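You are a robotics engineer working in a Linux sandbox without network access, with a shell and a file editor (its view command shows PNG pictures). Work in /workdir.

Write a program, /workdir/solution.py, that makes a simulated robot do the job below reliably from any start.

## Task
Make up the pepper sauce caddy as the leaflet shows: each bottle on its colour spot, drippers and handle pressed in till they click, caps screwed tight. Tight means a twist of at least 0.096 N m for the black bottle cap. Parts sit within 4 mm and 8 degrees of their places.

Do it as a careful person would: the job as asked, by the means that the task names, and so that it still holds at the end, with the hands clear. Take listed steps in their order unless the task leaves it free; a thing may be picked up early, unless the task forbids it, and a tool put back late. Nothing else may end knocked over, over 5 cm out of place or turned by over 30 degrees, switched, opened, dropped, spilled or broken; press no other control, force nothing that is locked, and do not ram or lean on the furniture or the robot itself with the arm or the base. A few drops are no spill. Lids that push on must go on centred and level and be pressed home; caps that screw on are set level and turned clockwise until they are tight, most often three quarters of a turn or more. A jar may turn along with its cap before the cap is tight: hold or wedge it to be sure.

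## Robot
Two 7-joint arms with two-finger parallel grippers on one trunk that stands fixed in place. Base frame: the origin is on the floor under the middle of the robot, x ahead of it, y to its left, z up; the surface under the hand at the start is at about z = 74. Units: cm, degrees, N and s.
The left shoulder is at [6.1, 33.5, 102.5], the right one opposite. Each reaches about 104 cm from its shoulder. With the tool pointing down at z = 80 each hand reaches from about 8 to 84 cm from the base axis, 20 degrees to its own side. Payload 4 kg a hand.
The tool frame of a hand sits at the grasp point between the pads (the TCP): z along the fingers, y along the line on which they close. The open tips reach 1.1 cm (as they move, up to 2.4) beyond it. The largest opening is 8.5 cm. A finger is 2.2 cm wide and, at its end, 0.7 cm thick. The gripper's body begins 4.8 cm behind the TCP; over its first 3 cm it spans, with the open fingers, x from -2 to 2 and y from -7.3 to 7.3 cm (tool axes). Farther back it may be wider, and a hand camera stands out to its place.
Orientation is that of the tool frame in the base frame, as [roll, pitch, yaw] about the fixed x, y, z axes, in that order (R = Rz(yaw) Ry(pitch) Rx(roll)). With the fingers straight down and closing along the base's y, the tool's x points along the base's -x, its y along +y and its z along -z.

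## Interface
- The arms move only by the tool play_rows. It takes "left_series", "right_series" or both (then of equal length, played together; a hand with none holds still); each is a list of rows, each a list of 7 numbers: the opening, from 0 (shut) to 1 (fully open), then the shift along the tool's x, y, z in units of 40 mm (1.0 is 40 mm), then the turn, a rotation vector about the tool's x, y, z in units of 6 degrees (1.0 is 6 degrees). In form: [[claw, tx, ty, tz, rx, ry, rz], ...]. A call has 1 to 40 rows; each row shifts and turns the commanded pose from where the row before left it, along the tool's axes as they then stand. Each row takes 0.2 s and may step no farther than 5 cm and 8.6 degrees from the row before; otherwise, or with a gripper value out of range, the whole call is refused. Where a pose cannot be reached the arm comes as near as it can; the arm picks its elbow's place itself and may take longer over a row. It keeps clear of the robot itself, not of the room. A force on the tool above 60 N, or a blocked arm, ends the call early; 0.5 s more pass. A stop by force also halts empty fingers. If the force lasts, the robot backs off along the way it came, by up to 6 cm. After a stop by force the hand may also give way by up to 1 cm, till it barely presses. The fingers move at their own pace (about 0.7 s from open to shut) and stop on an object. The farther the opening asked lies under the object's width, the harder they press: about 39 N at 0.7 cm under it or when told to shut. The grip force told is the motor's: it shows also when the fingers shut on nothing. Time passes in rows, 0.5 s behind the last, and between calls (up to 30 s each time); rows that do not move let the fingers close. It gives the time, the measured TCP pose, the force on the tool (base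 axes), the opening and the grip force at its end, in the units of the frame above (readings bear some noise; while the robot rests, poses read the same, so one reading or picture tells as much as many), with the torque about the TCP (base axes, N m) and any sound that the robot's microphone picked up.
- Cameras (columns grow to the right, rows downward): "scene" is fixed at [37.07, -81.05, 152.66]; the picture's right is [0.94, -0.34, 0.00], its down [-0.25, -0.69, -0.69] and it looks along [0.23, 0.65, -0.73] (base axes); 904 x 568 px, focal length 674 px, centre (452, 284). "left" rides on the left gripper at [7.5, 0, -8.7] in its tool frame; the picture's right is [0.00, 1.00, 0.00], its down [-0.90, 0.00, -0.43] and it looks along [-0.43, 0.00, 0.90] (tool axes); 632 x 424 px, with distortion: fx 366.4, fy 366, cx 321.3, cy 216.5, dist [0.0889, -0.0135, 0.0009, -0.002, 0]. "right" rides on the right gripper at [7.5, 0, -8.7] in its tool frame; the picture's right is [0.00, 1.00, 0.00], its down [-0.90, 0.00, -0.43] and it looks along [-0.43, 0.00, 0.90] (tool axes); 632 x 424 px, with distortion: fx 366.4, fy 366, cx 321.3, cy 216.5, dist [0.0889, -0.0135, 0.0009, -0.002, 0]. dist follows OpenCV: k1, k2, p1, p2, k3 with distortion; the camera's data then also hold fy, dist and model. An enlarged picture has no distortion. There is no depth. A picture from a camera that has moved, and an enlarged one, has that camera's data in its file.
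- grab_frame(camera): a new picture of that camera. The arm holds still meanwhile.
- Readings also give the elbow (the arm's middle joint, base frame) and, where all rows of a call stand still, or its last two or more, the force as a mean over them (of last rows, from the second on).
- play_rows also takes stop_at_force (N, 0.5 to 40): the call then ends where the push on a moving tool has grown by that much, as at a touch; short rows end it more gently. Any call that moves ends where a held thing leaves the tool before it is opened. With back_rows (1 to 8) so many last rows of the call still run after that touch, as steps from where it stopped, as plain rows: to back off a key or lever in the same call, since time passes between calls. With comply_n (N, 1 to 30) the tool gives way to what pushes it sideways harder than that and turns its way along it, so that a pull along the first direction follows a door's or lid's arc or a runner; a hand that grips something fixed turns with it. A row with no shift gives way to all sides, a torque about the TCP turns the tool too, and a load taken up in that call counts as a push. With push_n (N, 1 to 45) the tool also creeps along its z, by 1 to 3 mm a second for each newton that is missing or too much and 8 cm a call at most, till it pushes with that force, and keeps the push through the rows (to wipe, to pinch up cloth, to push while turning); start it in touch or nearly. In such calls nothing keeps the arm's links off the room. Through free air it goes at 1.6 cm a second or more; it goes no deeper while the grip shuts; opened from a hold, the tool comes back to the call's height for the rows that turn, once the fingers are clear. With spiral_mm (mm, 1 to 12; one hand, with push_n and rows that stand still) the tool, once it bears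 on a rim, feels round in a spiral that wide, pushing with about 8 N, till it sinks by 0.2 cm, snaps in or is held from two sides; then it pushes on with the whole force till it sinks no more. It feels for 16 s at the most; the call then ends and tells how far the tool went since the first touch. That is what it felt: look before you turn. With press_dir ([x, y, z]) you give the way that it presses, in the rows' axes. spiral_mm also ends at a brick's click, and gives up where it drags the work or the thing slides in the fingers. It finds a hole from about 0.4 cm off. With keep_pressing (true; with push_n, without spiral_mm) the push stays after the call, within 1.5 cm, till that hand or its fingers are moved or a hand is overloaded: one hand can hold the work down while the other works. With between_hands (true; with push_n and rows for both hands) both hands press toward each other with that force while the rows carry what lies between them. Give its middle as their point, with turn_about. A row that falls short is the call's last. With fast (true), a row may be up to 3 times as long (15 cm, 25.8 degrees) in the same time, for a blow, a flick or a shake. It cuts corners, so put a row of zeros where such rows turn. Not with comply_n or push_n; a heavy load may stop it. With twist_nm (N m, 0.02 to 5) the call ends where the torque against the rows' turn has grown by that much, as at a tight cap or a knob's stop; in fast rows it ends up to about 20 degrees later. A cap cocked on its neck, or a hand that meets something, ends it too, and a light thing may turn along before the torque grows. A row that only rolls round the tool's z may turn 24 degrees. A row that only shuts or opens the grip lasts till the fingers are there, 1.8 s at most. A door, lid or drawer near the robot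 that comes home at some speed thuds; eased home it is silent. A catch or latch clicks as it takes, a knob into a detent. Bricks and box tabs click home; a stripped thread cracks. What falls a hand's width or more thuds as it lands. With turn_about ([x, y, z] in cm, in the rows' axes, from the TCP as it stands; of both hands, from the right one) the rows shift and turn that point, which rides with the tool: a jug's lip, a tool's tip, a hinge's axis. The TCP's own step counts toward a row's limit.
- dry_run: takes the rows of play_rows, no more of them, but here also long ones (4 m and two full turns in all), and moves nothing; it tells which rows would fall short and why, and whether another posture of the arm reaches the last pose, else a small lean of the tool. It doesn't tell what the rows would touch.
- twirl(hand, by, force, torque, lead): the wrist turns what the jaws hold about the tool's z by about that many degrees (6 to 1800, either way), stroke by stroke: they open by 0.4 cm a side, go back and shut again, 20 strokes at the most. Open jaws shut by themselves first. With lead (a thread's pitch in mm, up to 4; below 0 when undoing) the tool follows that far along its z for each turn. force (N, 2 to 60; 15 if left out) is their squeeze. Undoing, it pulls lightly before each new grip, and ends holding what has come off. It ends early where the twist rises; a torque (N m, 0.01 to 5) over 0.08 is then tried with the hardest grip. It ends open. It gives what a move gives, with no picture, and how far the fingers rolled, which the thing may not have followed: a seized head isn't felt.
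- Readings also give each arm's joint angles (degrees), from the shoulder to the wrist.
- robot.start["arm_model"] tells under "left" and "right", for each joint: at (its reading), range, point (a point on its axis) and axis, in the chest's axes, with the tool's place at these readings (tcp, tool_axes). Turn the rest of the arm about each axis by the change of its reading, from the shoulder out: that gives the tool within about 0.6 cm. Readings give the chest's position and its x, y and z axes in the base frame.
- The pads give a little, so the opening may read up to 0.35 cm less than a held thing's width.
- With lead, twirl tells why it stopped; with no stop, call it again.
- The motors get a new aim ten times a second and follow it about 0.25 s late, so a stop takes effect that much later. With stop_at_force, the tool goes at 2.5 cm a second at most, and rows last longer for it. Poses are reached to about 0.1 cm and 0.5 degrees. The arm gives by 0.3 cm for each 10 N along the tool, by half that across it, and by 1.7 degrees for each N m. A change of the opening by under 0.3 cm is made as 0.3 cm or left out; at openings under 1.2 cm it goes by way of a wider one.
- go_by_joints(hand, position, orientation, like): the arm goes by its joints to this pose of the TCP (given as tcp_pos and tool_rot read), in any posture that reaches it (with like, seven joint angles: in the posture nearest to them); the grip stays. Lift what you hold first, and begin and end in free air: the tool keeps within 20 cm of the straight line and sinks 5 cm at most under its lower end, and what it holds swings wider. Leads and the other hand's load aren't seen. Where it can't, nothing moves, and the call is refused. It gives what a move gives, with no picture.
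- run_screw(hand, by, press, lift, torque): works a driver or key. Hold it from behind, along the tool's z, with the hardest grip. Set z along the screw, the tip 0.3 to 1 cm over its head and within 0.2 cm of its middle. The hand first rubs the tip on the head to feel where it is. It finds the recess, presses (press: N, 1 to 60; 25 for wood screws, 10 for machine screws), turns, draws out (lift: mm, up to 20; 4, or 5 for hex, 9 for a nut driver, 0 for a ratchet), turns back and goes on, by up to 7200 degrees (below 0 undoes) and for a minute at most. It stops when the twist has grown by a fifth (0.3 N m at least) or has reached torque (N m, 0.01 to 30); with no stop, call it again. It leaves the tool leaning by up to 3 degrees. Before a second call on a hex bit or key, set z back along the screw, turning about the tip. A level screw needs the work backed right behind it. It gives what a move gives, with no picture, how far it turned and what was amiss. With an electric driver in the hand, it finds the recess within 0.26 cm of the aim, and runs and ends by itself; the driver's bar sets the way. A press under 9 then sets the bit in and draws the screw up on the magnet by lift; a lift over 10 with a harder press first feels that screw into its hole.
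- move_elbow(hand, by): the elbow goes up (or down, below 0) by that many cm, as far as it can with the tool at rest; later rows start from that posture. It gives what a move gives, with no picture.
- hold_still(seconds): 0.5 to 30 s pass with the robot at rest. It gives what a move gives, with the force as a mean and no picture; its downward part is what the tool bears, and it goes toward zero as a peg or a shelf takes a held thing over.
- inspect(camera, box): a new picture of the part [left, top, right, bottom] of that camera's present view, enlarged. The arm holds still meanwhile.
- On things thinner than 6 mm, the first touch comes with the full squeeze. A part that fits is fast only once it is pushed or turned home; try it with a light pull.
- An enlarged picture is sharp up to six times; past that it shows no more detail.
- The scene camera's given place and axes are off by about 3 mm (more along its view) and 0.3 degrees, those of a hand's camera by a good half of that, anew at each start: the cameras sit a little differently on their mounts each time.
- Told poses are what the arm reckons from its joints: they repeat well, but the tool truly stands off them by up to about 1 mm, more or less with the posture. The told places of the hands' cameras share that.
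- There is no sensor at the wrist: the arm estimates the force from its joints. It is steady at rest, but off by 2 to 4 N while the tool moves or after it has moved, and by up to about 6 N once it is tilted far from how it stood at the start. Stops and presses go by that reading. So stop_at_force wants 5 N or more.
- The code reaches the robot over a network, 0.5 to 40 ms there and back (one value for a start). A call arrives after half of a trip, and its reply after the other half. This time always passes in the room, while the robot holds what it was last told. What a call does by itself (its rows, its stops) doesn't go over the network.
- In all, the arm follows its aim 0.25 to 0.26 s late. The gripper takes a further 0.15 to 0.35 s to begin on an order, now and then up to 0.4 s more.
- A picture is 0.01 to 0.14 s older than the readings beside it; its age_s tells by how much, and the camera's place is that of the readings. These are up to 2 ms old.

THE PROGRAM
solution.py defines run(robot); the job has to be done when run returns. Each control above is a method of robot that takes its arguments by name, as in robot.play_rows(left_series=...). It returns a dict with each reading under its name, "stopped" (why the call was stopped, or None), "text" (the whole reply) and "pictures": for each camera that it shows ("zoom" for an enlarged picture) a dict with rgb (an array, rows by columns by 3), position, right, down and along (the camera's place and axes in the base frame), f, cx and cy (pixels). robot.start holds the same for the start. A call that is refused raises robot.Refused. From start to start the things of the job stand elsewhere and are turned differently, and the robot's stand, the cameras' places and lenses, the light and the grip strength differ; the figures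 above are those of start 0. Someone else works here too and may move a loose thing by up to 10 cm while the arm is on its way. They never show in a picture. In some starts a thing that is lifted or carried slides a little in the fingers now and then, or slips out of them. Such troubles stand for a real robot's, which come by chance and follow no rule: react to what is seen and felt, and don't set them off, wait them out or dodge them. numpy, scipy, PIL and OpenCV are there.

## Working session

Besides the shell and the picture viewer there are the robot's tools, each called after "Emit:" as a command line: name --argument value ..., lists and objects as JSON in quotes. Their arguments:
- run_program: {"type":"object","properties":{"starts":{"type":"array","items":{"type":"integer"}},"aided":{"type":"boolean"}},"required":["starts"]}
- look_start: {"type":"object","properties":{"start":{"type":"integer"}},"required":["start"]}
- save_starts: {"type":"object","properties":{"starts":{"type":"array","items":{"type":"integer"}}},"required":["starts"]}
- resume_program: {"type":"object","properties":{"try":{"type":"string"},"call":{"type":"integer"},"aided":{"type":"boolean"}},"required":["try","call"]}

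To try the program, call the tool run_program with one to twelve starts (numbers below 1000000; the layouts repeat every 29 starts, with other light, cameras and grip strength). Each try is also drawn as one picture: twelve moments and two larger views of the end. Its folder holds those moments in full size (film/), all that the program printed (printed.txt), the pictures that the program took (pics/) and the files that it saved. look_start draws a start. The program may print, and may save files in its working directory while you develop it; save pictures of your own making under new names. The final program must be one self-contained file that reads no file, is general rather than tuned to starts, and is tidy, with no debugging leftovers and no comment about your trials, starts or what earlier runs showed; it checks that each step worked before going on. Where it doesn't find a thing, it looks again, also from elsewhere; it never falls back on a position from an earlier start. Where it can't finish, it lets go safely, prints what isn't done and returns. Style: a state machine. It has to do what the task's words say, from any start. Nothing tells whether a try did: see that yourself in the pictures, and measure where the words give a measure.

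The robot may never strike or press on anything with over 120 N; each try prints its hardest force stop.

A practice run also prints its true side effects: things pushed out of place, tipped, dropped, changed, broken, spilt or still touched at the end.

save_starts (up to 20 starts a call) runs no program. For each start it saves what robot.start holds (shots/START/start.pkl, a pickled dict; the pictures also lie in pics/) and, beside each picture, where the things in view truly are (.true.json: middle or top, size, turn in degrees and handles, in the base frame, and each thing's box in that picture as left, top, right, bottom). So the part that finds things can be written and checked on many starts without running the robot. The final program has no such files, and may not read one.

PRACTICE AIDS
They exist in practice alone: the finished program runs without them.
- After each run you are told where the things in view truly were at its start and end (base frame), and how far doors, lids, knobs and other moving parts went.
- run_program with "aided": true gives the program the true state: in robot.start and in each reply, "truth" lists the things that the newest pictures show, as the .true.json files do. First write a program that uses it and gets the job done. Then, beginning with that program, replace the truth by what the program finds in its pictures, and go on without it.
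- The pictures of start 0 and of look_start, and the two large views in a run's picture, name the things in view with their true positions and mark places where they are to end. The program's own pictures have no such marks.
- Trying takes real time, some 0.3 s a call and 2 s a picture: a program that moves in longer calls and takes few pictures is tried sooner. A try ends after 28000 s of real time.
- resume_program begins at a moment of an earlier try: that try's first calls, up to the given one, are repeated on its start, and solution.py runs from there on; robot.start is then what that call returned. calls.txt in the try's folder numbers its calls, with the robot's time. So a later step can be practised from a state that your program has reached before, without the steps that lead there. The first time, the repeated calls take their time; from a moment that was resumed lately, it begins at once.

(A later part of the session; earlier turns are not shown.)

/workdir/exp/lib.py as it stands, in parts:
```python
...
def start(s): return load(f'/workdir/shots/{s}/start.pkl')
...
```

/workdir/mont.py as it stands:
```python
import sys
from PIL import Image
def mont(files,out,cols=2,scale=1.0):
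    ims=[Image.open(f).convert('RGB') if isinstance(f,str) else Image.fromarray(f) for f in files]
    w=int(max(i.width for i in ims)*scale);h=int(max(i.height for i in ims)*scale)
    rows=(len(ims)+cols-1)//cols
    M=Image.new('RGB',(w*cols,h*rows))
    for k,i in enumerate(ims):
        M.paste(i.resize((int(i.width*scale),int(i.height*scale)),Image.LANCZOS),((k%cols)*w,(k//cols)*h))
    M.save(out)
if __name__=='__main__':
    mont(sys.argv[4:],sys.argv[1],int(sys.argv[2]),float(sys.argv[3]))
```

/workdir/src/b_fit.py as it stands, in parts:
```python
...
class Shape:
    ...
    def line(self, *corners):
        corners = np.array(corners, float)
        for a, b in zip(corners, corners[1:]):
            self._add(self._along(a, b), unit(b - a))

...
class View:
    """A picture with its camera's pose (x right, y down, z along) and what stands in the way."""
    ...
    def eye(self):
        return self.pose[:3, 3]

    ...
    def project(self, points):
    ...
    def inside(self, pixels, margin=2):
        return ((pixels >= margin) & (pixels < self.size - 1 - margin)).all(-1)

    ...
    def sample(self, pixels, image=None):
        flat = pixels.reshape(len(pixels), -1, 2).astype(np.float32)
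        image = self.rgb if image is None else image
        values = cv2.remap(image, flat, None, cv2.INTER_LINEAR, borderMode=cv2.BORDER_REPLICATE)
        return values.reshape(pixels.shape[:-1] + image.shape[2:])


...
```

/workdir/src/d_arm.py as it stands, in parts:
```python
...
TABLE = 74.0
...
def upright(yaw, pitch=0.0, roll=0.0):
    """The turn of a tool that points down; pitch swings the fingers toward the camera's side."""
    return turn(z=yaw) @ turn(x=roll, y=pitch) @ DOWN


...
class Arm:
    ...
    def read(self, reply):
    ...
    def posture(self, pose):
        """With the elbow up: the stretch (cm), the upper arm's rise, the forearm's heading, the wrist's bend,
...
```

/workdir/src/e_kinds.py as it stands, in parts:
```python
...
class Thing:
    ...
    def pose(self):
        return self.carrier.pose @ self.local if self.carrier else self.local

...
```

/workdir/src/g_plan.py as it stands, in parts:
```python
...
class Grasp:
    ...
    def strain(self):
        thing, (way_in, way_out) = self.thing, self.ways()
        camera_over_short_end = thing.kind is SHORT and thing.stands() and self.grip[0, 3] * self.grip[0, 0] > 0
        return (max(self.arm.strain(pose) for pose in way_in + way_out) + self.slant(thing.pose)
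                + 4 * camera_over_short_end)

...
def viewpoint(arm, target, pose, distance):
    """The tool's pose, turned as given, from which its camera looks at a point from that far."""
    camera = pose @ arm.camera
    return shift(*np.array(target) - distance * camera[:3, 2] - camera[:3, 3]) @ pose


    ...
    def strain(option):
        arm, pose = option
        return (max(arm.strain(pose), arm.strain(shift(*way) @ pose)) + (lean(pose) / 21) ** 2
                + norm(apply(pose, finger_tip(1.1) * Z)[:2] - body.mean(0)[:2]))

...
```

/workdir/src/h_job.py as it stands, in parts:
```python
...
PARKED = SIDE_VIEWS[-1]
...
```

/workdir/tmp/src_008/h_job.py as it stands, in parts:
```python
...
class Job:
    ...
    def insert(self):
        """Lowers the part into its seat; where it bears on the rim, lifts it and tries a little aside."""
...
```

```bash
cd /workdir && grep -n "" runs/021_start71/log.txt | cut -c1-240 | sed -n 1,70p; cat exp/t_fall2.py; cat exp/t_fall.py | head -70
```

```text
1:[10 19s]      go_by_joints {} off [  8.38 -26.81  -2.64] F [-0.9  0.2  0.5] T [-0.06 -0.14  0.07] w 8.51 | None | 
2:[26 43s] survey 
3:[26 43s] plan == long divider: left lean 0 at [60.08 36.42]
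4:[29 62s]    #0 see long divider sup 0.71 [-0.05 -0.19  0.01 -1.63  0.   -0.07] true long pale d[-0.03 -0.24 -0.01] yaw-0 tilt0
5:[33 68s] take w 0.8 g 40.0 F [ 0.7  1.2 -1.7]
6:[36 73s]    #1 load long divider sup 0.78 [ 0.04 -0.1   0.01  0.25  0.16  0.  ] true long pale d[-0.27  0.04 -0.06] yaw0 tilt1
7:[37 73s]    #2 see caddy sup 0.86 [-0.07 -0.04 -0.   -0.    0.    0.02] true gift cadd d[-0.26  0.04  0.  ] yaw0 tilt0
8:[44 80s]    #3 load long divider sup 0.83 [-0.   -0.01  0.    0.1   0.24  0.03] true long pale d[-0.28  0.01 -0.  ] yaw0 tilt0
9:[44 80s] enter left [ 0.02 -0.04  3.61 -0.25  0.1   0.07] misses 0
10:[45 84s] lower left [-0.01  0.02 -0.   -0.25  0.2   0.07] misses 0
11:[48 88s]    #4 see long divider sup 0.88 [-0.01  0.01  0.06 -0.37 -0.29  0.02] true long pale d[-0.25  0.05 -0.05] yaw0 tilt0
12:[48 88s] plan == short divider: left lean 10 at [64.2  34.61]
13:[51 93s]    #5 see short divider sup 0.77 [-0.11 -0.03 -0.07  0.07 -0.   -0.01] true short dar d[-0.21 -0.22  0.07] yaw-0 tilt0
14:[55 103s] take w 0.8 g 39.2 F [-1.   1.3 -1.8]
15:[57 104s] FORCED DROP 1 at [64.49 34.59 83.14]
16:[57 104s] TROUBLE the short divider was dropped
17:[71 134s]     locate 0.00 0.12 0.12 0.09 0.08 0.09 0.02 0.09 0.06 0.03 0.03 0.08 0.07 0.08 0.02 0.09 0.06 0.12 0.09 0.12 0.12
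18:[71 134s] search found short divider at [61.18 33.79 75.76] up [ 0.   -1.   -0.01] true short dar d[-0.18 -0.09  0.24] tilt90
19:[71 134s] plan == short divider: left lean 89 at [63.16 32.84]
20:[75 170s]      play_rows {'stop_at_force': 6} off [ 0.02 -0.03  2.64] F [-1.   0.8  0.9] T [-0.05 -0.17  0.13] w 0.0 | stopped in row 9 (left hand): the force on the tool changed by as much as was asked; the commanded pose now lies on th
21:[76 178s]      play_rows {'push_n': 8.0, 'keep_pressing': True} off [ 0.02 -0.04 -2.25] F [0.8 1.4 0.1] T [-0.04  0.18  0.02] w 0.0 | None | 
22:[90 203s]     locate 0.00 0.23 0.13 0.13 0.23 0.08 0.23 0.23 0.16 0.17 0.23 0.17 0.14 0.04 0.01 0.01 0.01 0.23 0.16 0.23 0.23
23:[90 203s] search found short divider at [56.25 36.02 75.82] up [ 0.   -1.   -0.03] true short dar d[-0.15 -0.12  0.18] tilt90
24:[90 203s] plan == set down: left lean 30 at [58.26 35.12] -> [ 49.09 -22.9   79.34] up [1. 0. 0.] lean 60
25:[93 223s]    #6 see short divider sup 0.90 [ 0.06  0.01  0.04  1.63 -0.01  0.22] true short dar d[-2.14  0.71 -0.28] yaw0 tilt90
26:[97 231s] take w 4.45 g 39.0 F [ 1.3 -0.3 -2.6]
27:[100 240s]    #7 load short divider sup 0.61 [-0.24  0.02  0.03 -0.05 -0.11 -0.  ] true short dar d[ 1.79 -1.08 -5.35] yaw28 tilt91
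28:[106 248s]      play_rows {'stop_at_force': 9} off [-0.19  0.01  0.89] F [0.1 0.  0.8] T [-0.57  0.23  0.12] w 4.45 | stopped in row 20 (left hand): the force on the tool changed by as much as was asked; the commanded pose now lies on th
29:[106 248s] set_down left [ 0.01 -0.02  0.09 -0.04  0.37 -0.39] misses 0
30:[109 251s]    #8 see short divider sup 0.94 [-0.06  0.    0.02  0.33  0.09  0.19] true short dar d[ 1.79 -0.99 -5.28] yaw25 tilt90
31:[109 251s] plan == set down: right lean 30 at [ 49.09 -22.9 ] -> [ 54. -24.  74.] up [0. 0. 1.] lean 60
32:[116 268s]    #9 see short divider sup 0.93 [  -0.24   -0.12    4.26 -179.61    0.14    0.98] true short dar d[-1.95  1.02 -5.1 ] yaw9 tilt90
33:[116 268s] plan == set down: left lean 31 at [ 52.85 -24.92] -> [ 51. -27.  74.] up [0. 0. 1.] lean 60
34:[123 288s]    #10 see short divider sup 0.89 [  -0.06   -0.04    4.04 -179.99    0.06   -0.29] true short dar d[ 1.58 -0.94 -5.  ] yaw5 tilt90
35:[123 288s] plan == set down: right lean 29 at [ 49.32 -22.96] -> [ 54. -24.  74.] up [0. 0. 1.] lean 60
36:[129 305s]    #11 see short divider sup 0.95 [  0.03  -0.04   3.96 179.97  -0.05   0.02] true short dar d[-1.88  0.98 -5.08] yaw7 tilt90
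37:[129 305s] plan == set down: left lean 31 at [ 52.78 -24.88] -> [ 51. -27.  74.] up [0. 0. 1.] lean 60
38:[135 322s]    #12 see short divider sup 0.87 [  -0.04   -0.08    4.12 -179.98    0.03    1.18] true short dar d[ 1.74 -0.98 -4.98] yaw-32 tilt90
39:[135 322s] plan == set down: right lean 30 at [ 49.16 -22.92] -> [ 54. -24.  74.] up [0. 0. 1.] lean 60
40:[141 339s]    #13 see short divider sup 0.95 [   0.1    -0.12    4.12 -179.97   -0.01    1.24] true short dar d[-1.9   0.95 -5.08] yaw5 tilt90
41:[141 339s] plan == set down: left lean 31 at [ 52.8  -24.85] -> [ 51. -27.  74.] up [0. 0. 1.] lean 60
42:[147 356s]    #14 see short divider sup 0.90 [  -0.04   -0.09    3.98 -179.99    0.      0.04] true short dar d[ 1.6  -0.94 -4.98] yaw5 tilt90
43:[147 356s] plan == set down: right lean 29 at [ 49.3  -22.96] -> [ 54. -24.  74.] up [0. 0. 1.] lean 60
44:[153 374s]    #15 see short divider sup 0.95 [  0.01  -0.06   4.01 179.91  -0.01  -0.07] true short dar d[-1.92  1.   -5.04] yaw5 tilt90
45:[153 374s] plan == set down: left lean 31 at [ 52.82 -24.9 ] -> [ 51. -27.  74.] up [0. 0. 1.] lean 60
46:[159 392s]    #16 see short divider sup 0.89 [  -0.02   -0.05    4.   -179.91    0.01    0.14] true short dar d[ 1.59 -0.94 -4.96] yaw5 tilt90
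47:[159 392s] plan == set down: right lean 29 at [ 49.31 -22.96] -> [ 54. -24.  74.] up [0. 0. 1.] lean 60
48:[166 410s]    #17 see short divider sup 0.95 [  0.05  -0.06   3.96 179.9   -0.06  -0.15] true short dar d[-1.88  0.97 -5.07] yaw7 tilt90
49:[166 410s] plan == set down: left lean 31 at [ 52.78 -24.87] -> [ 51. -27.  74.] up [0. 0. 1.] lean 60
50:[173 428s]    #18 see short divider sup 0.90 [  -0.02   -0.07    3.93 -179.93    0.06    0.21] true short dar d[ 1.57 -0.92 -4.99] yaw5 tilt90
51:[173 428s] plan == set down: right lean 29 at [ 49.33 -22.98] -> [ 54. -24.  74.] up [0. 0. 1.] lean 60
52:[179 445s]    #19 see short divider sup 0.95 [  0.02  -0.05   3.96 179.97  -0.03  -0.15] true short dar d[-1.9   0.99 -5.06] yaw6 tilt90
53:[179 445s] TROUBLE no clear grip on the short divider
54:[181 450s] finish 
55:[181 450s] END real 564 left 5
exec(open('/workdir/exp/t_fall.py').read())
import time
ims=[]
for spec in sys.argv[1:]:
  pre,_,idx=spec.partition(':')
  for n,(r,i,s) in enumerate(cases(pre)):
    if idx and str(n) not in idx.split(','): continue
    ts=things_of(s); t=ts[s['lost'][-1]]; tr=true_of(s,t)
    if tr is None: continue
    t0=time.time(); views=[unpack(*v) for v in s['views']]
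    L=Lookout(views,[x for x in ts if not x.rests_on(t) and x.carrier is not None or x.carrier is None and x is not t],'dark wood' if t.kind is SHORT else 'solid')
    rates=[]; r0=L.rate
    def rate(*a):
        x=r0(*a); rates.append(x); return x
    L.rate=rate
    rack=[x for x in ts if x.kind is RACK][0]
    p=L.locate(t,[rack.pose@IN_RACK[t.kind]] if t.kind in IN_RACK else [])
    err=lambda p:norm(apply(p,t.kind.middle)-tr['centre'])
    print(r[4:],n,t.kind.name,f"{time.time()-t0:.0f}s tilt {tr['tilt']} ->",'none' if p is None else f"{err(p):.2f} t{np.degrees(np.arccos(p[2,2])):.0f} cover {L.cover(t.kind,p):.2f}",f"first {rates[0][0]:.2f}({err(rates[0][1]):.1f}) right {max([x[0] for x in rates if err(x[1])<=.6],default=0):.2f}",'wrong',f"{max([x[0] for x in rates if err(x[1])>1],default=0):.2f}",flush=True)
exec(open('/workdir/exp/lib.py').read())
import os
def cases(prefix):
    for d in sorted(glob.glob(f'/workdir/runs/{prefix}*')):
        L=runlog(os.path.basename(d))
        for i,s in enumerate(L['surveys'] or []):
            if s['lost']: yield os.path.basename(d),i,s
def things_of(s):
    ts=[Thing(KINDS[t['kind'][1]],np.array(t['local'][1])) for t in s['state']['things']]
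    for t,d in zip(ts,s['state']['things']):
        if d['carrier'][0]=='thing': t.carrier=ts[d['carrier'][1]]
    return ts
TN={'long divider':'long pale','short divider':'short dark','handle':'caddy handle','cap':'black','dripper':'white',**{c+' bottle':c for c in COLOURS},'caddy':'gift'}
def true_of(s,t):
    c=[x for x in s['truth'] if x['name'].startswith(TN[t.kind.name])]
    return min(c,key=lambda x:norm(x['centre']-t.middle),default=None)
def crop(v,p,items=(),half=75,scale=2):
    im=draw(v,items,scale); u=(v.project(np.array(p,float))*scale).astype(int); h=half*scale
    im=np.pad(im,((h,h),(h,h),(0,0))); u=np.clip(u,0,np.array(im.shape[1::-1])-2*h)
    return im[u[1]:u[1]+2*h,u[0]:u[0]+2*h]
```

View /workdir/start0/pics/000_scene.png

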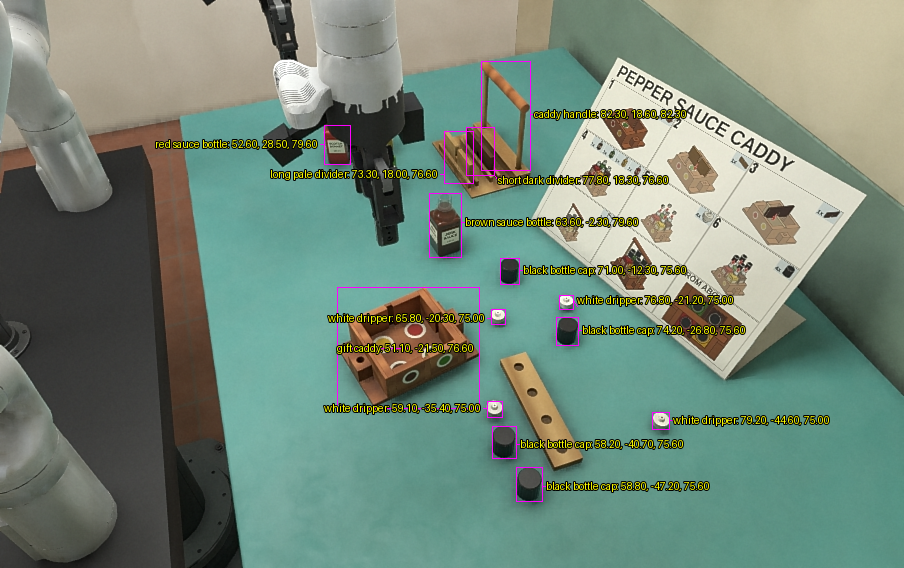

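```bash
cd /workdir && ls runs/021_start69 runs/021_start69/film | head -40; cat exp/lib.py; cat exp/fake.py | head -80
```

```text
runs/021_start69:
calls.txt
film
film.png
log.pkl
log.txt
pics
printed.txt
solution.py

runs/021_start69/film:
00_0s.png
01_25s.png
02_73s.png
03_97s.png
04_124s.png
05_210s.png
06_287s.png
07_428s.png
08_535s.png
09_664s.png
10_937s.png
11_1007s.png
import glob,json,pickle,sys
for _f in sorted(glob.glob('/workdir/src/[a-z]_*.py')): exec(compile(open(_f).read(),_f,'exec'))
exec(open('/workdir/exp/dims.py').read())
from PIL import Image
sys.path.insert(0,'/workdir')
from mont import mont
np.set_printoptions(precision=2,suppress=True,linewidth=170)
def start(s): return load(f'/workdir/shots/{s}/start.pkl')
def truth(s):
    th={}
    for c in ('scene','left','right'):
        for t in json.load(open(f'/workdir/shots/{s}/pics/000_{c}.true.json'))['things']: th[(t['name'],tuple(t['centre']))]=t
    return list(th.values())
def survey_views(s):
    d=load(glob.glob(f'/workdir/runs/*_start{s}/survey.pkl')[0]); out=[]
    for p,m,T,w in d['views']:
        v=View(p,m); v.blockers.append((fingers_cover(w),T,0.15)); out.append(v)
    return out,list(d['truth'].values())
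def tpose(t): return shift(t['centre'][0],t['centre'][1],t['foot_top_z'][0])@turn(z=t['yaw'])
SURV=[0,1,2,3,4,5,6,7,9,11,12,13]
KINDS={k.name:k for k in [CADDY,RACK,STRIP,LEAFLET,LONG,SHORT,HANDLE,DRIPPER,CAP,*BOTTLES.values()]}
NAME={'gift caddy':CADDY,'short dark divider':RACK,'dripper rack':STRIP,'white dripper':DRIPPER,'black bottle cap':CAP,**{c+' sauce bottle':BOTTLES[c] for c in COLOURS}}
def unpack(d,arm):
    p=dict(d['picture']); p['rgb']=cv2.imdecode(np.frombuffer(p['rgb'],np.uint8),1); v=View(p,d['mount'])
    v.blockers=[(fingers_cover(arm[1]) if n=='fingers' else KINDS[n].shape,T,g) for n,T,g in d['blockers']]; return v
def runlog(r): return load(f'/workdir/runs/{r}/log.pkl')
def show_fits(r,idx,out='/workdir/tmp/a.png',cols=3,scale=.85):
    L=runlog(r); ims=[]
    for i in idx:
        f=L['fits'][i]; v=unpack(f['view'],f['arm']); ims.append(draw(v,[(KINDS[f['kind']].shape,f['after'])]))
    mont(ims,out,cols,scale)
"kinematic dry run of the planner on true layouts (no pictures, no physics)"
exec(open('/workdir/exp/lib.py').read())
import time
NAME={'gift caddy':CADDY,'short dark divider':RACK,'dripper rack':STRIP,'white dripper':DRIPPER,'black bottle cap':CAP,**{c+' sauce bottle':BOTTLES[c] for c in COLOURS}}
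LEAF={0:(86,-21,16),1:(89,-17,-5),2:(88,-2,17),3:(83,-7,-12),4:(87,-6,6),5:(87,-14,-3),6:(86,-15,13),7:(79,-16,-6),9:(93,-8,-1),11:(83,-2,-15),12:(84,-4,-11),13:(90,6,3)}
class R: 
    class Refused(Exception): pass
ROWS=[0]
def follow(a,path,**o):
    ROWS[0]+=len(path)+2.5
    for p,q in zip([a.aim]+path,path):
        d=inverse(p)@q; assert norm(d[:3,3])<5 and norm(rotation_vector(d))<8.6,(norm(d[:3,3]),norm(rotation_vector(d)))
    tw=[a.posture(p) for p in path]
    if max(t[0] for t in tw)>a.reach+.6 or max(t[3] for t in tw)>113 or (max(abs(t[4]) for t in tw[2:]+[tw[-1]])>150 and ROWS[0]>130): print('   ! path',np.abs(tw).max(0))
    a.aim=a.pose=path[-1]; a.joints=[0,20,0,80,0,80,-a.roll_sense*a.posture(a.pose)[4]]
    a.clicks+=("push_n" in o); a.twist+=.1; a.stopped=None; a.width=a.opening if not a.held else a.held_width; return "twist_nm" not in o
Arm.can_follow=lambda a,p:True; Arm.follow=follow; Arm.unwind=lambda a,p:None; Arm.calibrate=lambda a:None; Arm.twist=0; Arm.look=lambda a,p=None:None; Arm.call=lambda *a,**k:None
def so(a,w): a.opening=w; a.width=max(w,J.grasp.width)
Arm.set_opening=so
Job.sight=lambda j,t,s,p=None:(1,t.pose); Job.sight_load=lambda j,w=0:(1,j.arm.held.local)
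class Survey:
    def __init__(s,v): pass
    def explain(s,t): pass
    def find(s,k):
        if k is LEAFLET: x,y,a=LEAF.get(S,(88,-10,0)); return shift(x,y,74)@turn(z=a)
        for t in TR:
            if NAME.get(t['name']) is k: TR.remove(t); p=tpose(t); p[2,3]=74; return p
        if k is STRIP: return shift(65,-37,74)@turn(z=90)
    def spots(s,c): return {k:np.array([a*2.7,b*2.7,.8]) for k,(a,b) in dict(green=(-1,1),brown=(1,1),red=(-1,-1),yellow=(1,-1)).items()}
op=Job.plan
def plan(j):
    t=time.time(); r=op(j)
    if j.steps:
        g=j.grasp; OUT.append(f"{j.step.kind.name[:3]}:{g.arm.side[0]}{lean(g.grip):.0f}/{g.strain():.1f}/{g.crowding(j.obstacles()):.1f}"+(f"({time.time()-t:.0f}s)" if time.time()-t>3 else '')+(f"->{j.seat[:2,3]}" if j.step.kind is CADDY else ''))
    return r
Job.plan=plan
for S in map(int,sys.argv[1:]):
    r=R(); r.start=start(S); TR=survey_views(S)[1] if S in SURV else truth(S); OUT=[]; ROWS[0]=0
    J=Job(r); t0=time.time(); J.run(); print(S,' '.join(OUT),f'rows {ROWS[0]*.2:.0f}s cpu {time.time()-t0:.0f}')
```

```bash
cd /workdir && cat > exp/t_park.py <<'E'
exec(open('/workdir/exp/lib.py').read())
st=start(0); v=View(st['pictures']['scene'])
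def hit(u,w,z):
    d=v.pose[:3,:3]@np.array([*((np.array([u,w])-v.centre)/v.focal),1]); return v.eye+d*(z-v.eye[2])/d[2]
print('table',hit(182,115,74),hit(555,50,74),hit(243,567,74),'floor/wall',hit(60,140,0),hit(180,118,0))
class R: start=st
for side in ('left','right'):
    a=Arm(R,side)
    for post in (PARKED,(44,52,-40,0,44),(40,58,-20,0,44),(42,62,10,0,44),(36,66,20,0,44),(40,70,40,0,44)):
        x,y,yaw,pitch,d=post
        p=viewpoint(a,(x,a.outward*y,TABLE),upright(a.outward*yaw,pitch),d)
        print(side,post,p[:3,3],'cam',(p@a.camera)[:3,3],np.array(a.posture(p)),a.strain(p))
E
python3 exp/t_park.py; ls shots; python3 - <<'E'
import sys; sys.path.insert(0,'/workdir')
from mont import mont
from PIL import Image
import numpy as np,glob
ims=[np.array(Image.open(f'/workdir/shots/{s}/pics/000_scene.png').convert('RGB')) for s in (1,2,3,5,7,9,11,12,13)]
mont(ims,'/workdir/tmp/a.png',3,.5)
E
```

```text
table [25.12 53.18 74.  ] [110.7   52.02  74.  ] [ 24.4 -45.4  74. ] floor/wall [-32.14 177.4    0.  ] [ 12.94 177.49   0.  ]
left (52, 40, -70, 0, 42) [ 48.44  49.8  103.24] cam [ 45.79  56.94 111.93] [55.36 69.28 20.99 75.9  89.01 -0.  ] 0.0
left (44, 52, -40, 0, 44) [ 35.36  59.26 105.05] cam [ 29.49  64.11 113.74] [51.4  78.36 41.28 75.81 98.72 -0.  ] 0.4040404982936748
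left (40, 58, -20, 0, 44) [ 29.4   61.86 105.05] cam [ 22.23  64.42 113.74] [ 49.69  81.37  50.52  75.08 109.48  -0.  ] 0.9521526285929287
left (42, 62, 10, 0, 44) [ 30.89  60.04 105.05] cam [ 23.4   58.67 113.74] [ 49.41  81.88  46.88  74.97 143.12  -0.  ] 2.494290381868227
left (36, 66, 20, 0, 44) [ 25.4   62.14 105.05] cam [ 18.26  59.49 113.74] [ 48.11  84.26  55.95  74.58 144.05  -0.  ] 3.086080952192466
left (40, 70, 40, 0, 44) [ 31.35  62.75 105.05] cam [ 25.55  57.82 113.74] [ 51.14  78.81  49.12  75.69 170.88  -0.  ] inf
right (52, 40, -70, 0, 42) [ 48.4  -49.81 103.13] cam [ 45.87 -57.01 111.91] [ 55.57  68.82 -20.97  75.92 -89.03   0.  ] 0.0
right (44, 52, -40, 0, 44) [ 35.32 -59.25 104.93] cam [ 29.53 -64.22 113.71] [ 51.55  77.94 -41.07  75.71 -98.93   0.  ] 0.3529471069429814
right (40, 58, -20, 0, 44) [ 29.36 -61.84 104.93] cam [ 22.22 -64.54 113.71] [  49.81   81.    -50.21   74.94 -109.79    0.  ] 0.888572461203649
right (42, 62, 10, 0, 44) [ 30.86 -60.01 104.93] cam [ 23.33 -58.77 113.71] [  49.53   81.5   -46.56   74.83 -143.44    0.  ] 2.442134924209906
right (36, 66, 20, 0, 44) [ 25.38 -62.11 104.93] cam [ 18.18 -59.58 113.71] [  48.2    83.91  -55.54   74.41 -144.46    0.  ] 3.0330127410354946
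right (40, 70, 40, 0, 44) [ 31.35 -62.71 104.93] cam [ 25.45 -57.87 113.71] [  51.27   78.43  -48.77   75.57 -171.23    0.  ] inf
0
1
10
11
12
13
14
2
3
4
5
6
7
8
9
```

View /workdir/tmp/a.png

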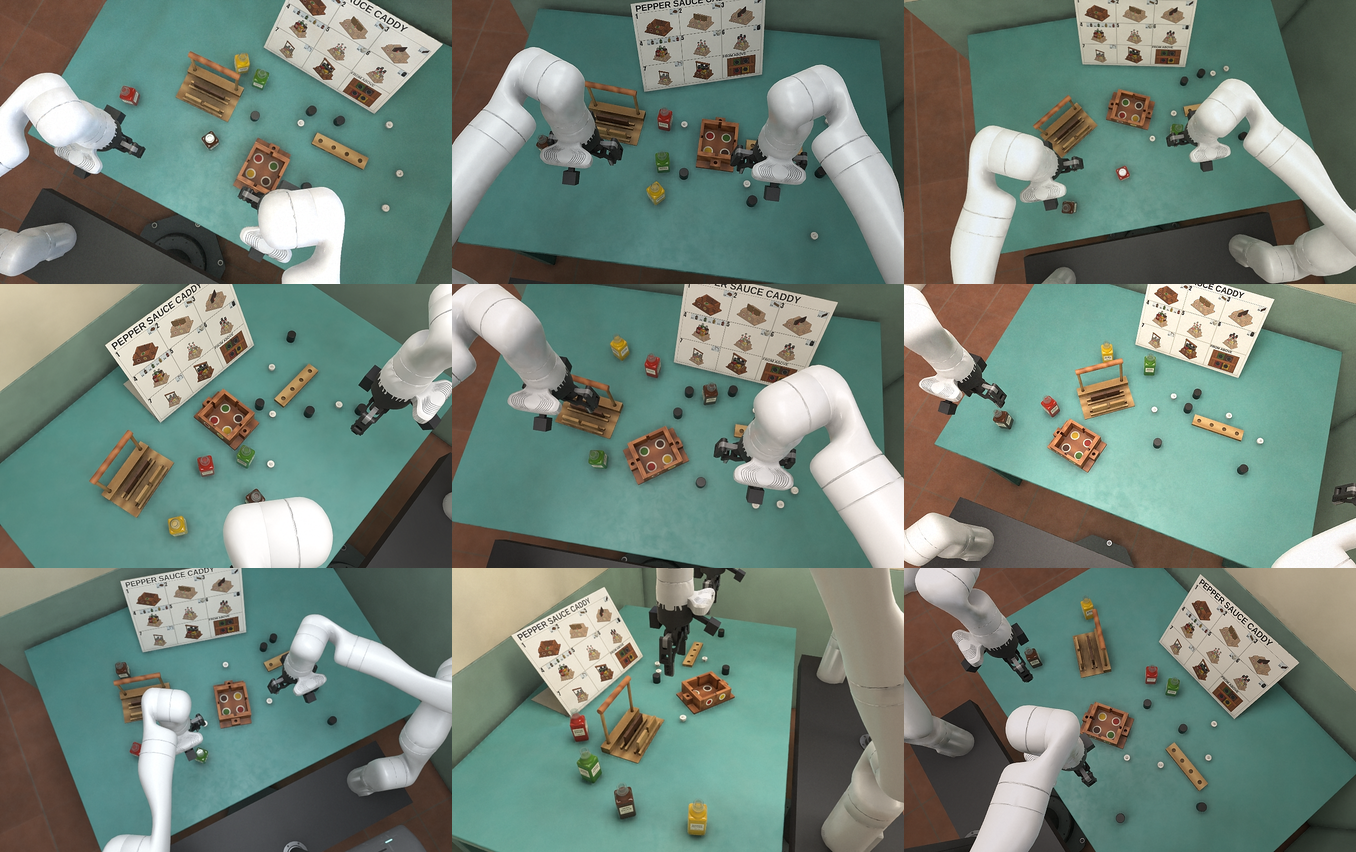

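```bash
cd /workdir && cat > exp/t_park.py <<'E'
exec(open('/workdir/exp/lib.py').read())
def hit(s,u,w,z=74):
    v=View(start(s)['pictures']['scene'])
    d=v.pose[:3,:3]@np.array([*((np.array([u,w])-v.centre)/v.focal),1]); return v.eye+d*(z-v.eye[2])/d[2]
print(hit(12,(797-452)*2,(628-568)*2),hit(12,(620-452)*2,(608-568)*2))
print(hit(2,(878-452)*2,40*2),hit(2,(535-452)*2,10*2),hit(2,(460-452)*2,240*2))
print(hit(7,(880-452)*2,(322-284)*2),hit(7,(885-452)*2,(540-284)*2))
print(hit(9,(1341-904)*2,(352-284)*2),hit(9,(1312-904)*2,(540-284)*2),hit(9,(937-904)*2,(443-284)*2))
print(hit(3,(1262-904)*2,12*2),hit(3,(1310-904)*2,170*2))
print(hit(11,322*2,(590-568)*2),hit(11,420*2,(720-568)*2))
st=start(0)
class R: start=st
a=Arm(R,'left')
for post in (PARKED,(47,53,-50,0,42),(48,52,-55,0,42),(46,53,-60,0,42)):
        x,y,yaw,pitch,d=post
        p=viewpoint(a,(x,a.outward*y,TABLE),upright(a.outward*yaw,pitch),d)
        print(post,p[:3,3],'cam',(p@a.camera)[:3,3],np.array(a.posture(p)),a.strain(p))
E
python3 exp/t_park.py
```

```text
[ 19.33 -70.68  74.  ] [110.35 -64.9   74.  ]
[113.4  -64.96  74.  ] [111.86  65.05  74.  ] [24.19 63.64 74.  ]
[109.74 -66.13  74.  ] [ 34.53 -64.97  74.  ]
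[119.42 -65.22  74.  ] [ 44.06 -65.41  74.  ] [30.67 64.21 74.  ]
[ 96.71 -65.17  74.  ] [ 28.43 -66.52  74.  ]
[ 80.2  -59.77  74.  ] [ 15.33 -64.94  74.  ]
(52, 40, -70, 0, 42) [ 48.44  49.8  103.24] cam [ 45.79  56.94 111.93] [55.36 69.28 20.99 75.9  89.01 -0.  ] 0.0
(47, 53, -50, 0, 42) [ 40.3   60.99 103.24] cam [ 35.37  66.79 111.93] [54.14 71.27 38.72 74.98 91.28 -0.  ] 0.0
(48, 52, -55, 0, 42) [ 42.03  60.54 103.24] cam [ 37.62  66.75 111.93] [55.02 69.84 36.9  75.64 88.1  -0.  ] 0.0
(46, 53, -60, 0, 42) [ 40.79  62.03 103.24] cam [ 36.94  68.6  111.93] [54.98 69.9  39.37 75.6  80.63 -0.  ] 0.0
```

```bash
cd /workdir && cat > exp/t_ortho.py <<'E'
exec(open('/workdir/exp/lib.py').read())
ims=[]
for s in range(15):
    v=View(start(s)['pictures']['scene'])
    xs=np.arange(125,10,-.5); ys=np.arange(90,-95,-.5)
    P=np.stack(np.broadcast_arrays(xs[:,None],ys,74.0),-1)
    px=v.project(P); im=(v.sample(px)*v.inside(px)[...,None]).astype(np.uint8).copy()
    for y in (-65,65,-55): cv2.line(im,(int((90-y)*2),0),(int((90-y)*2),12),(255,0,0),1)
    for x in (25,110): cv2.line(im,(0,int((125-x)*2)),(12,int((125-x)*2)),(255,0,0),1)
    cv2.putText(im,str(s),(5,220),0,.6,(255,255,0),2)
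    ims.append(im)
mont(ims,'/workdir/tmp/a.png',4,1)
E
python3 exp/t_ortho.py
```

```text
(no output)
```

View /workdir/tmp/a.png

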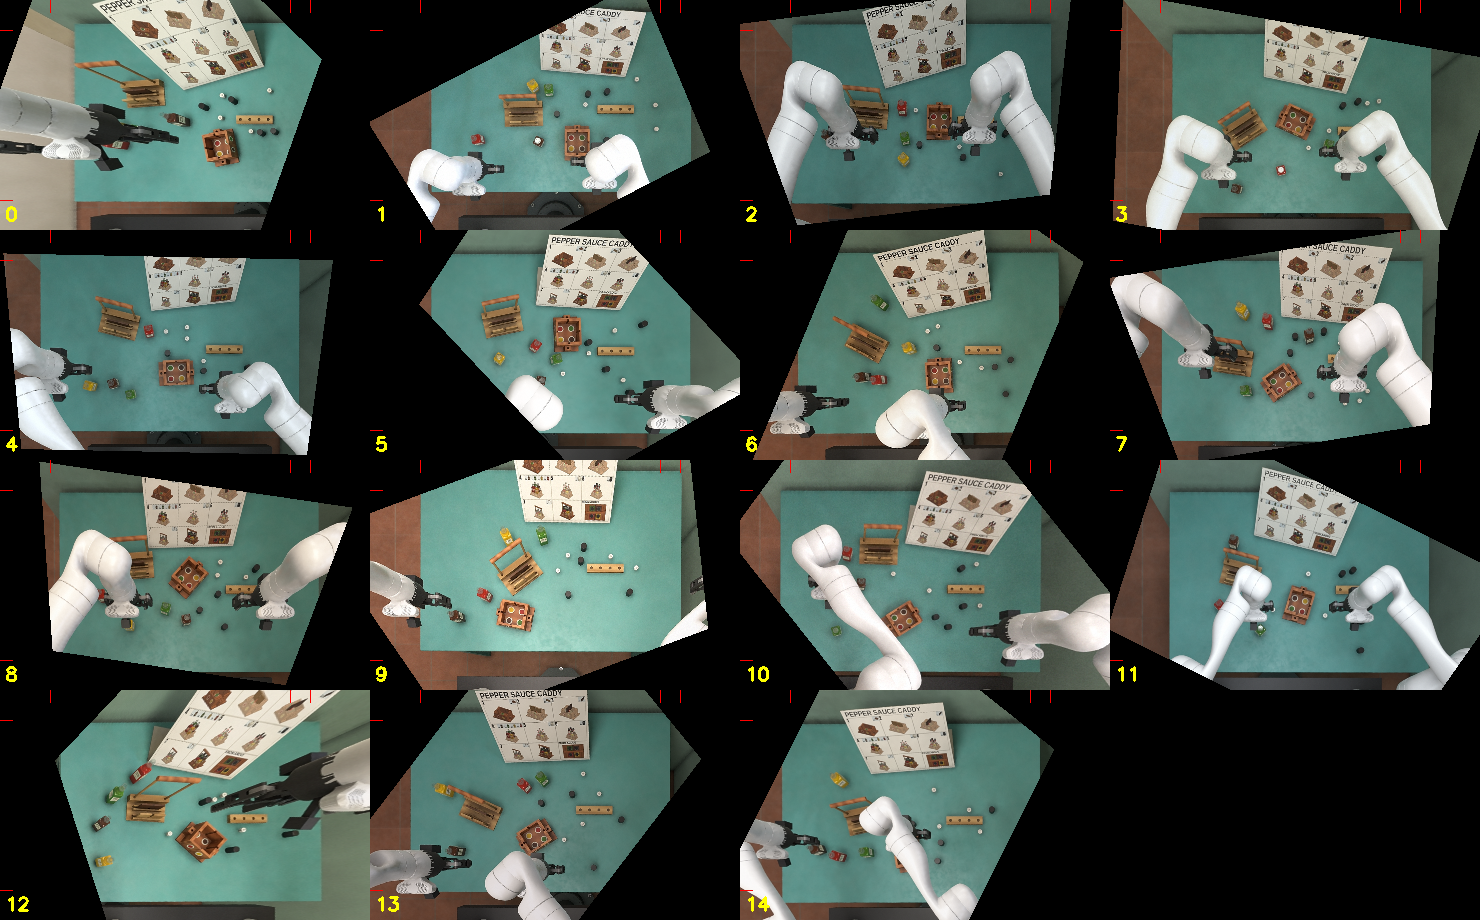

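```bash
cd /workdir && python3 - <<'E'
exec(open('/workdir/exp/lib.py').read())
for s in range(15):
    st=start(s); print(s,np.array(st['pictures']['scene']['position']),'R',st['right_tcp_pos'],'elbow',st['right_elbow'],'L',st['left_tcp_pos'])
ims=[np.array(Image.open(f'/workdir/shots/{s}/pics/000_scene.png').convert('RGB')) for s in (12,6,14,10)]
mont(ims,'/workdir/tmp/a.png',2,.8)
E
```

```text
0 [ 37.07 -81.05 152.66] R [47.78, -25.93, 106.12] elbow [21.99, -43.89, 139.81] L [44.54, 11.4, 106.17]
1 [ 41.93  -6.22 191.91] R [43.28, -15.79, 113.59] elbow [17.8, -34.3, 142.8] L [40.94, 20.9, 109.43]
2 [ 12.19  -2.59 191.07] R [42.7, -17.0, 112.03] elbow [16.5, -34.29, 143.19] L [41.32, 20.23, 111.85]
3 [ 30.95   3.56 190.6 ] R [43.28, -15.5, 108.01] elbow [18.5, -34.5, 142.58] L [40.83, 21.1, 113.45]
4 [ 42.36   7.58 180.51] R [44.49, -11.63, 103.75] elbow [21.72, -32.3, 141.5] L [50.1, 37.69, 110.05]
5 [ 43.53  24.09 176.69] R [42.23, -18.22, 108.99] elbow [16.11, -35.31, 143.3] L [42.14, 18.44, 109.11]
6 [ 46.89 -33.71 177.32] R [41.39, -20.07, 109.93] elbow [17.99, -41.08, 142.0] L [42.19, 18.22, 107.07]
7 [ 25.58  -5.97 175.27] R [42.53, -17.44, 107.89] elbow [17.51, -36.01, 142.9] L [49.43, 22.52, 106.16]
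8 [ 20.49   5.82 177.72] R [40.76, -21.29, 110.62] elbow [12.91, -35.7, 143.9] L [42.33, 18.15, 106.42]
9 [ 18.54 -13.13 185.36] R [46.74, -57.48, 108.46] elbow [23.39, -36.4, 140.58] L [41.18, 35.47, 108.42]
10 [ 32.78  32.66 182.54] R [36.53, -8.99, 113.69] elbow [12.29, -28.99, 143.89] L [53.09, 40.64, 104.84]
11 [ 16.17  16.78 217.5 ] R [42.35, -17.88, 106.85] elbow [18.5, -37.81, 142.42] L [42.53, 17.44, 106.54]
12 [ 32.82  74.75 143.96] R [51.33, -17.87, 103.01] elbow [26.2, -36.1, 139.21] L [51.46, 17.52, 104.33]
13 [ 40.89 -21.1  179.47] R [37.34, -4.52, 104.93] elbow [15.98, -26.5, 142.82] L [39.34, 23.94, 110.39]
14 [ 26.39 -36.65 213.18] R [45.54, -6.53, 108.97] elbow [21.7, -26.99, 141.08] L [43.13, 33.1, 111.25]
```

View /workdir/tmp/a.png

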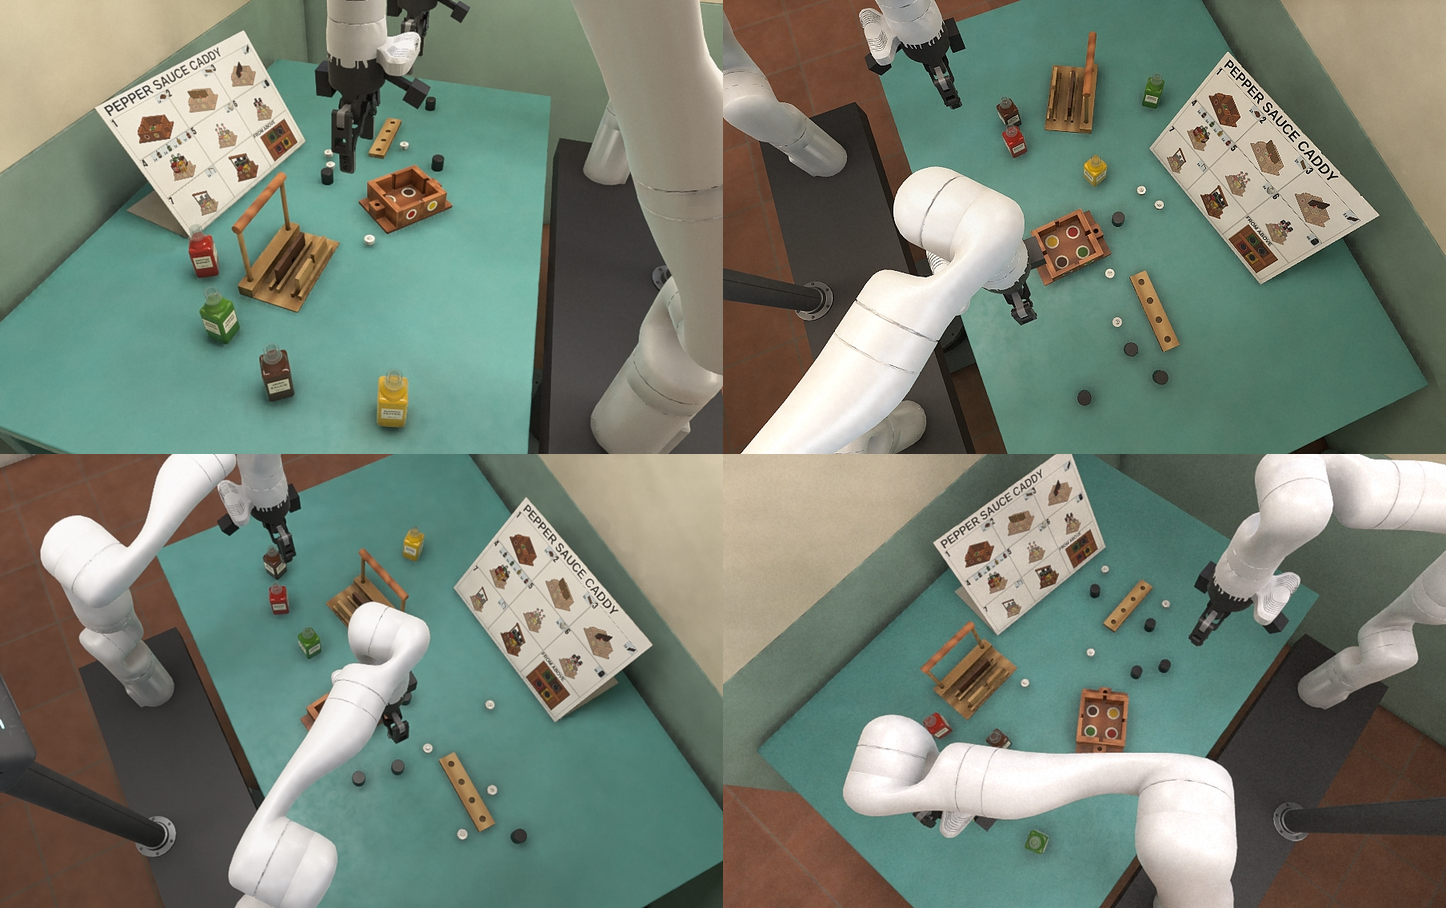

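```bash
cd /workdir && python3 - <<'E'
exec(open('/workdir/exp/lib.py').read())
def hit(s,u,w,z=74):
    v=View(start(s)['pictures']['scene'])
    d=v.pose[:3,:3]@np.array([*((np.array([u,w])-v.centre)/v.focal),1]); return v.eye+d*(z-v.eye[2])/d[2]
print(hit(10,821,307,0),hit(10,903,357,0),'table',hit(10,(1316-723)/.8,(590-454)/.8),'front wall',hit(10,2,(788-454)/.8,0))
print(hit(6,759,556,0),'table',hit(6,(1427-723)/.8,383/.8))
E
```

```text
[-36.65 -91.83   0.  ] [-66.84 -92.8    0.  ] table [ 20.75 -60.51  74.  ] front wall [159.99 113.19   0.  ]
[117.1  -97.95   0.  ] table [113.86 -68.53  74.  ]
```

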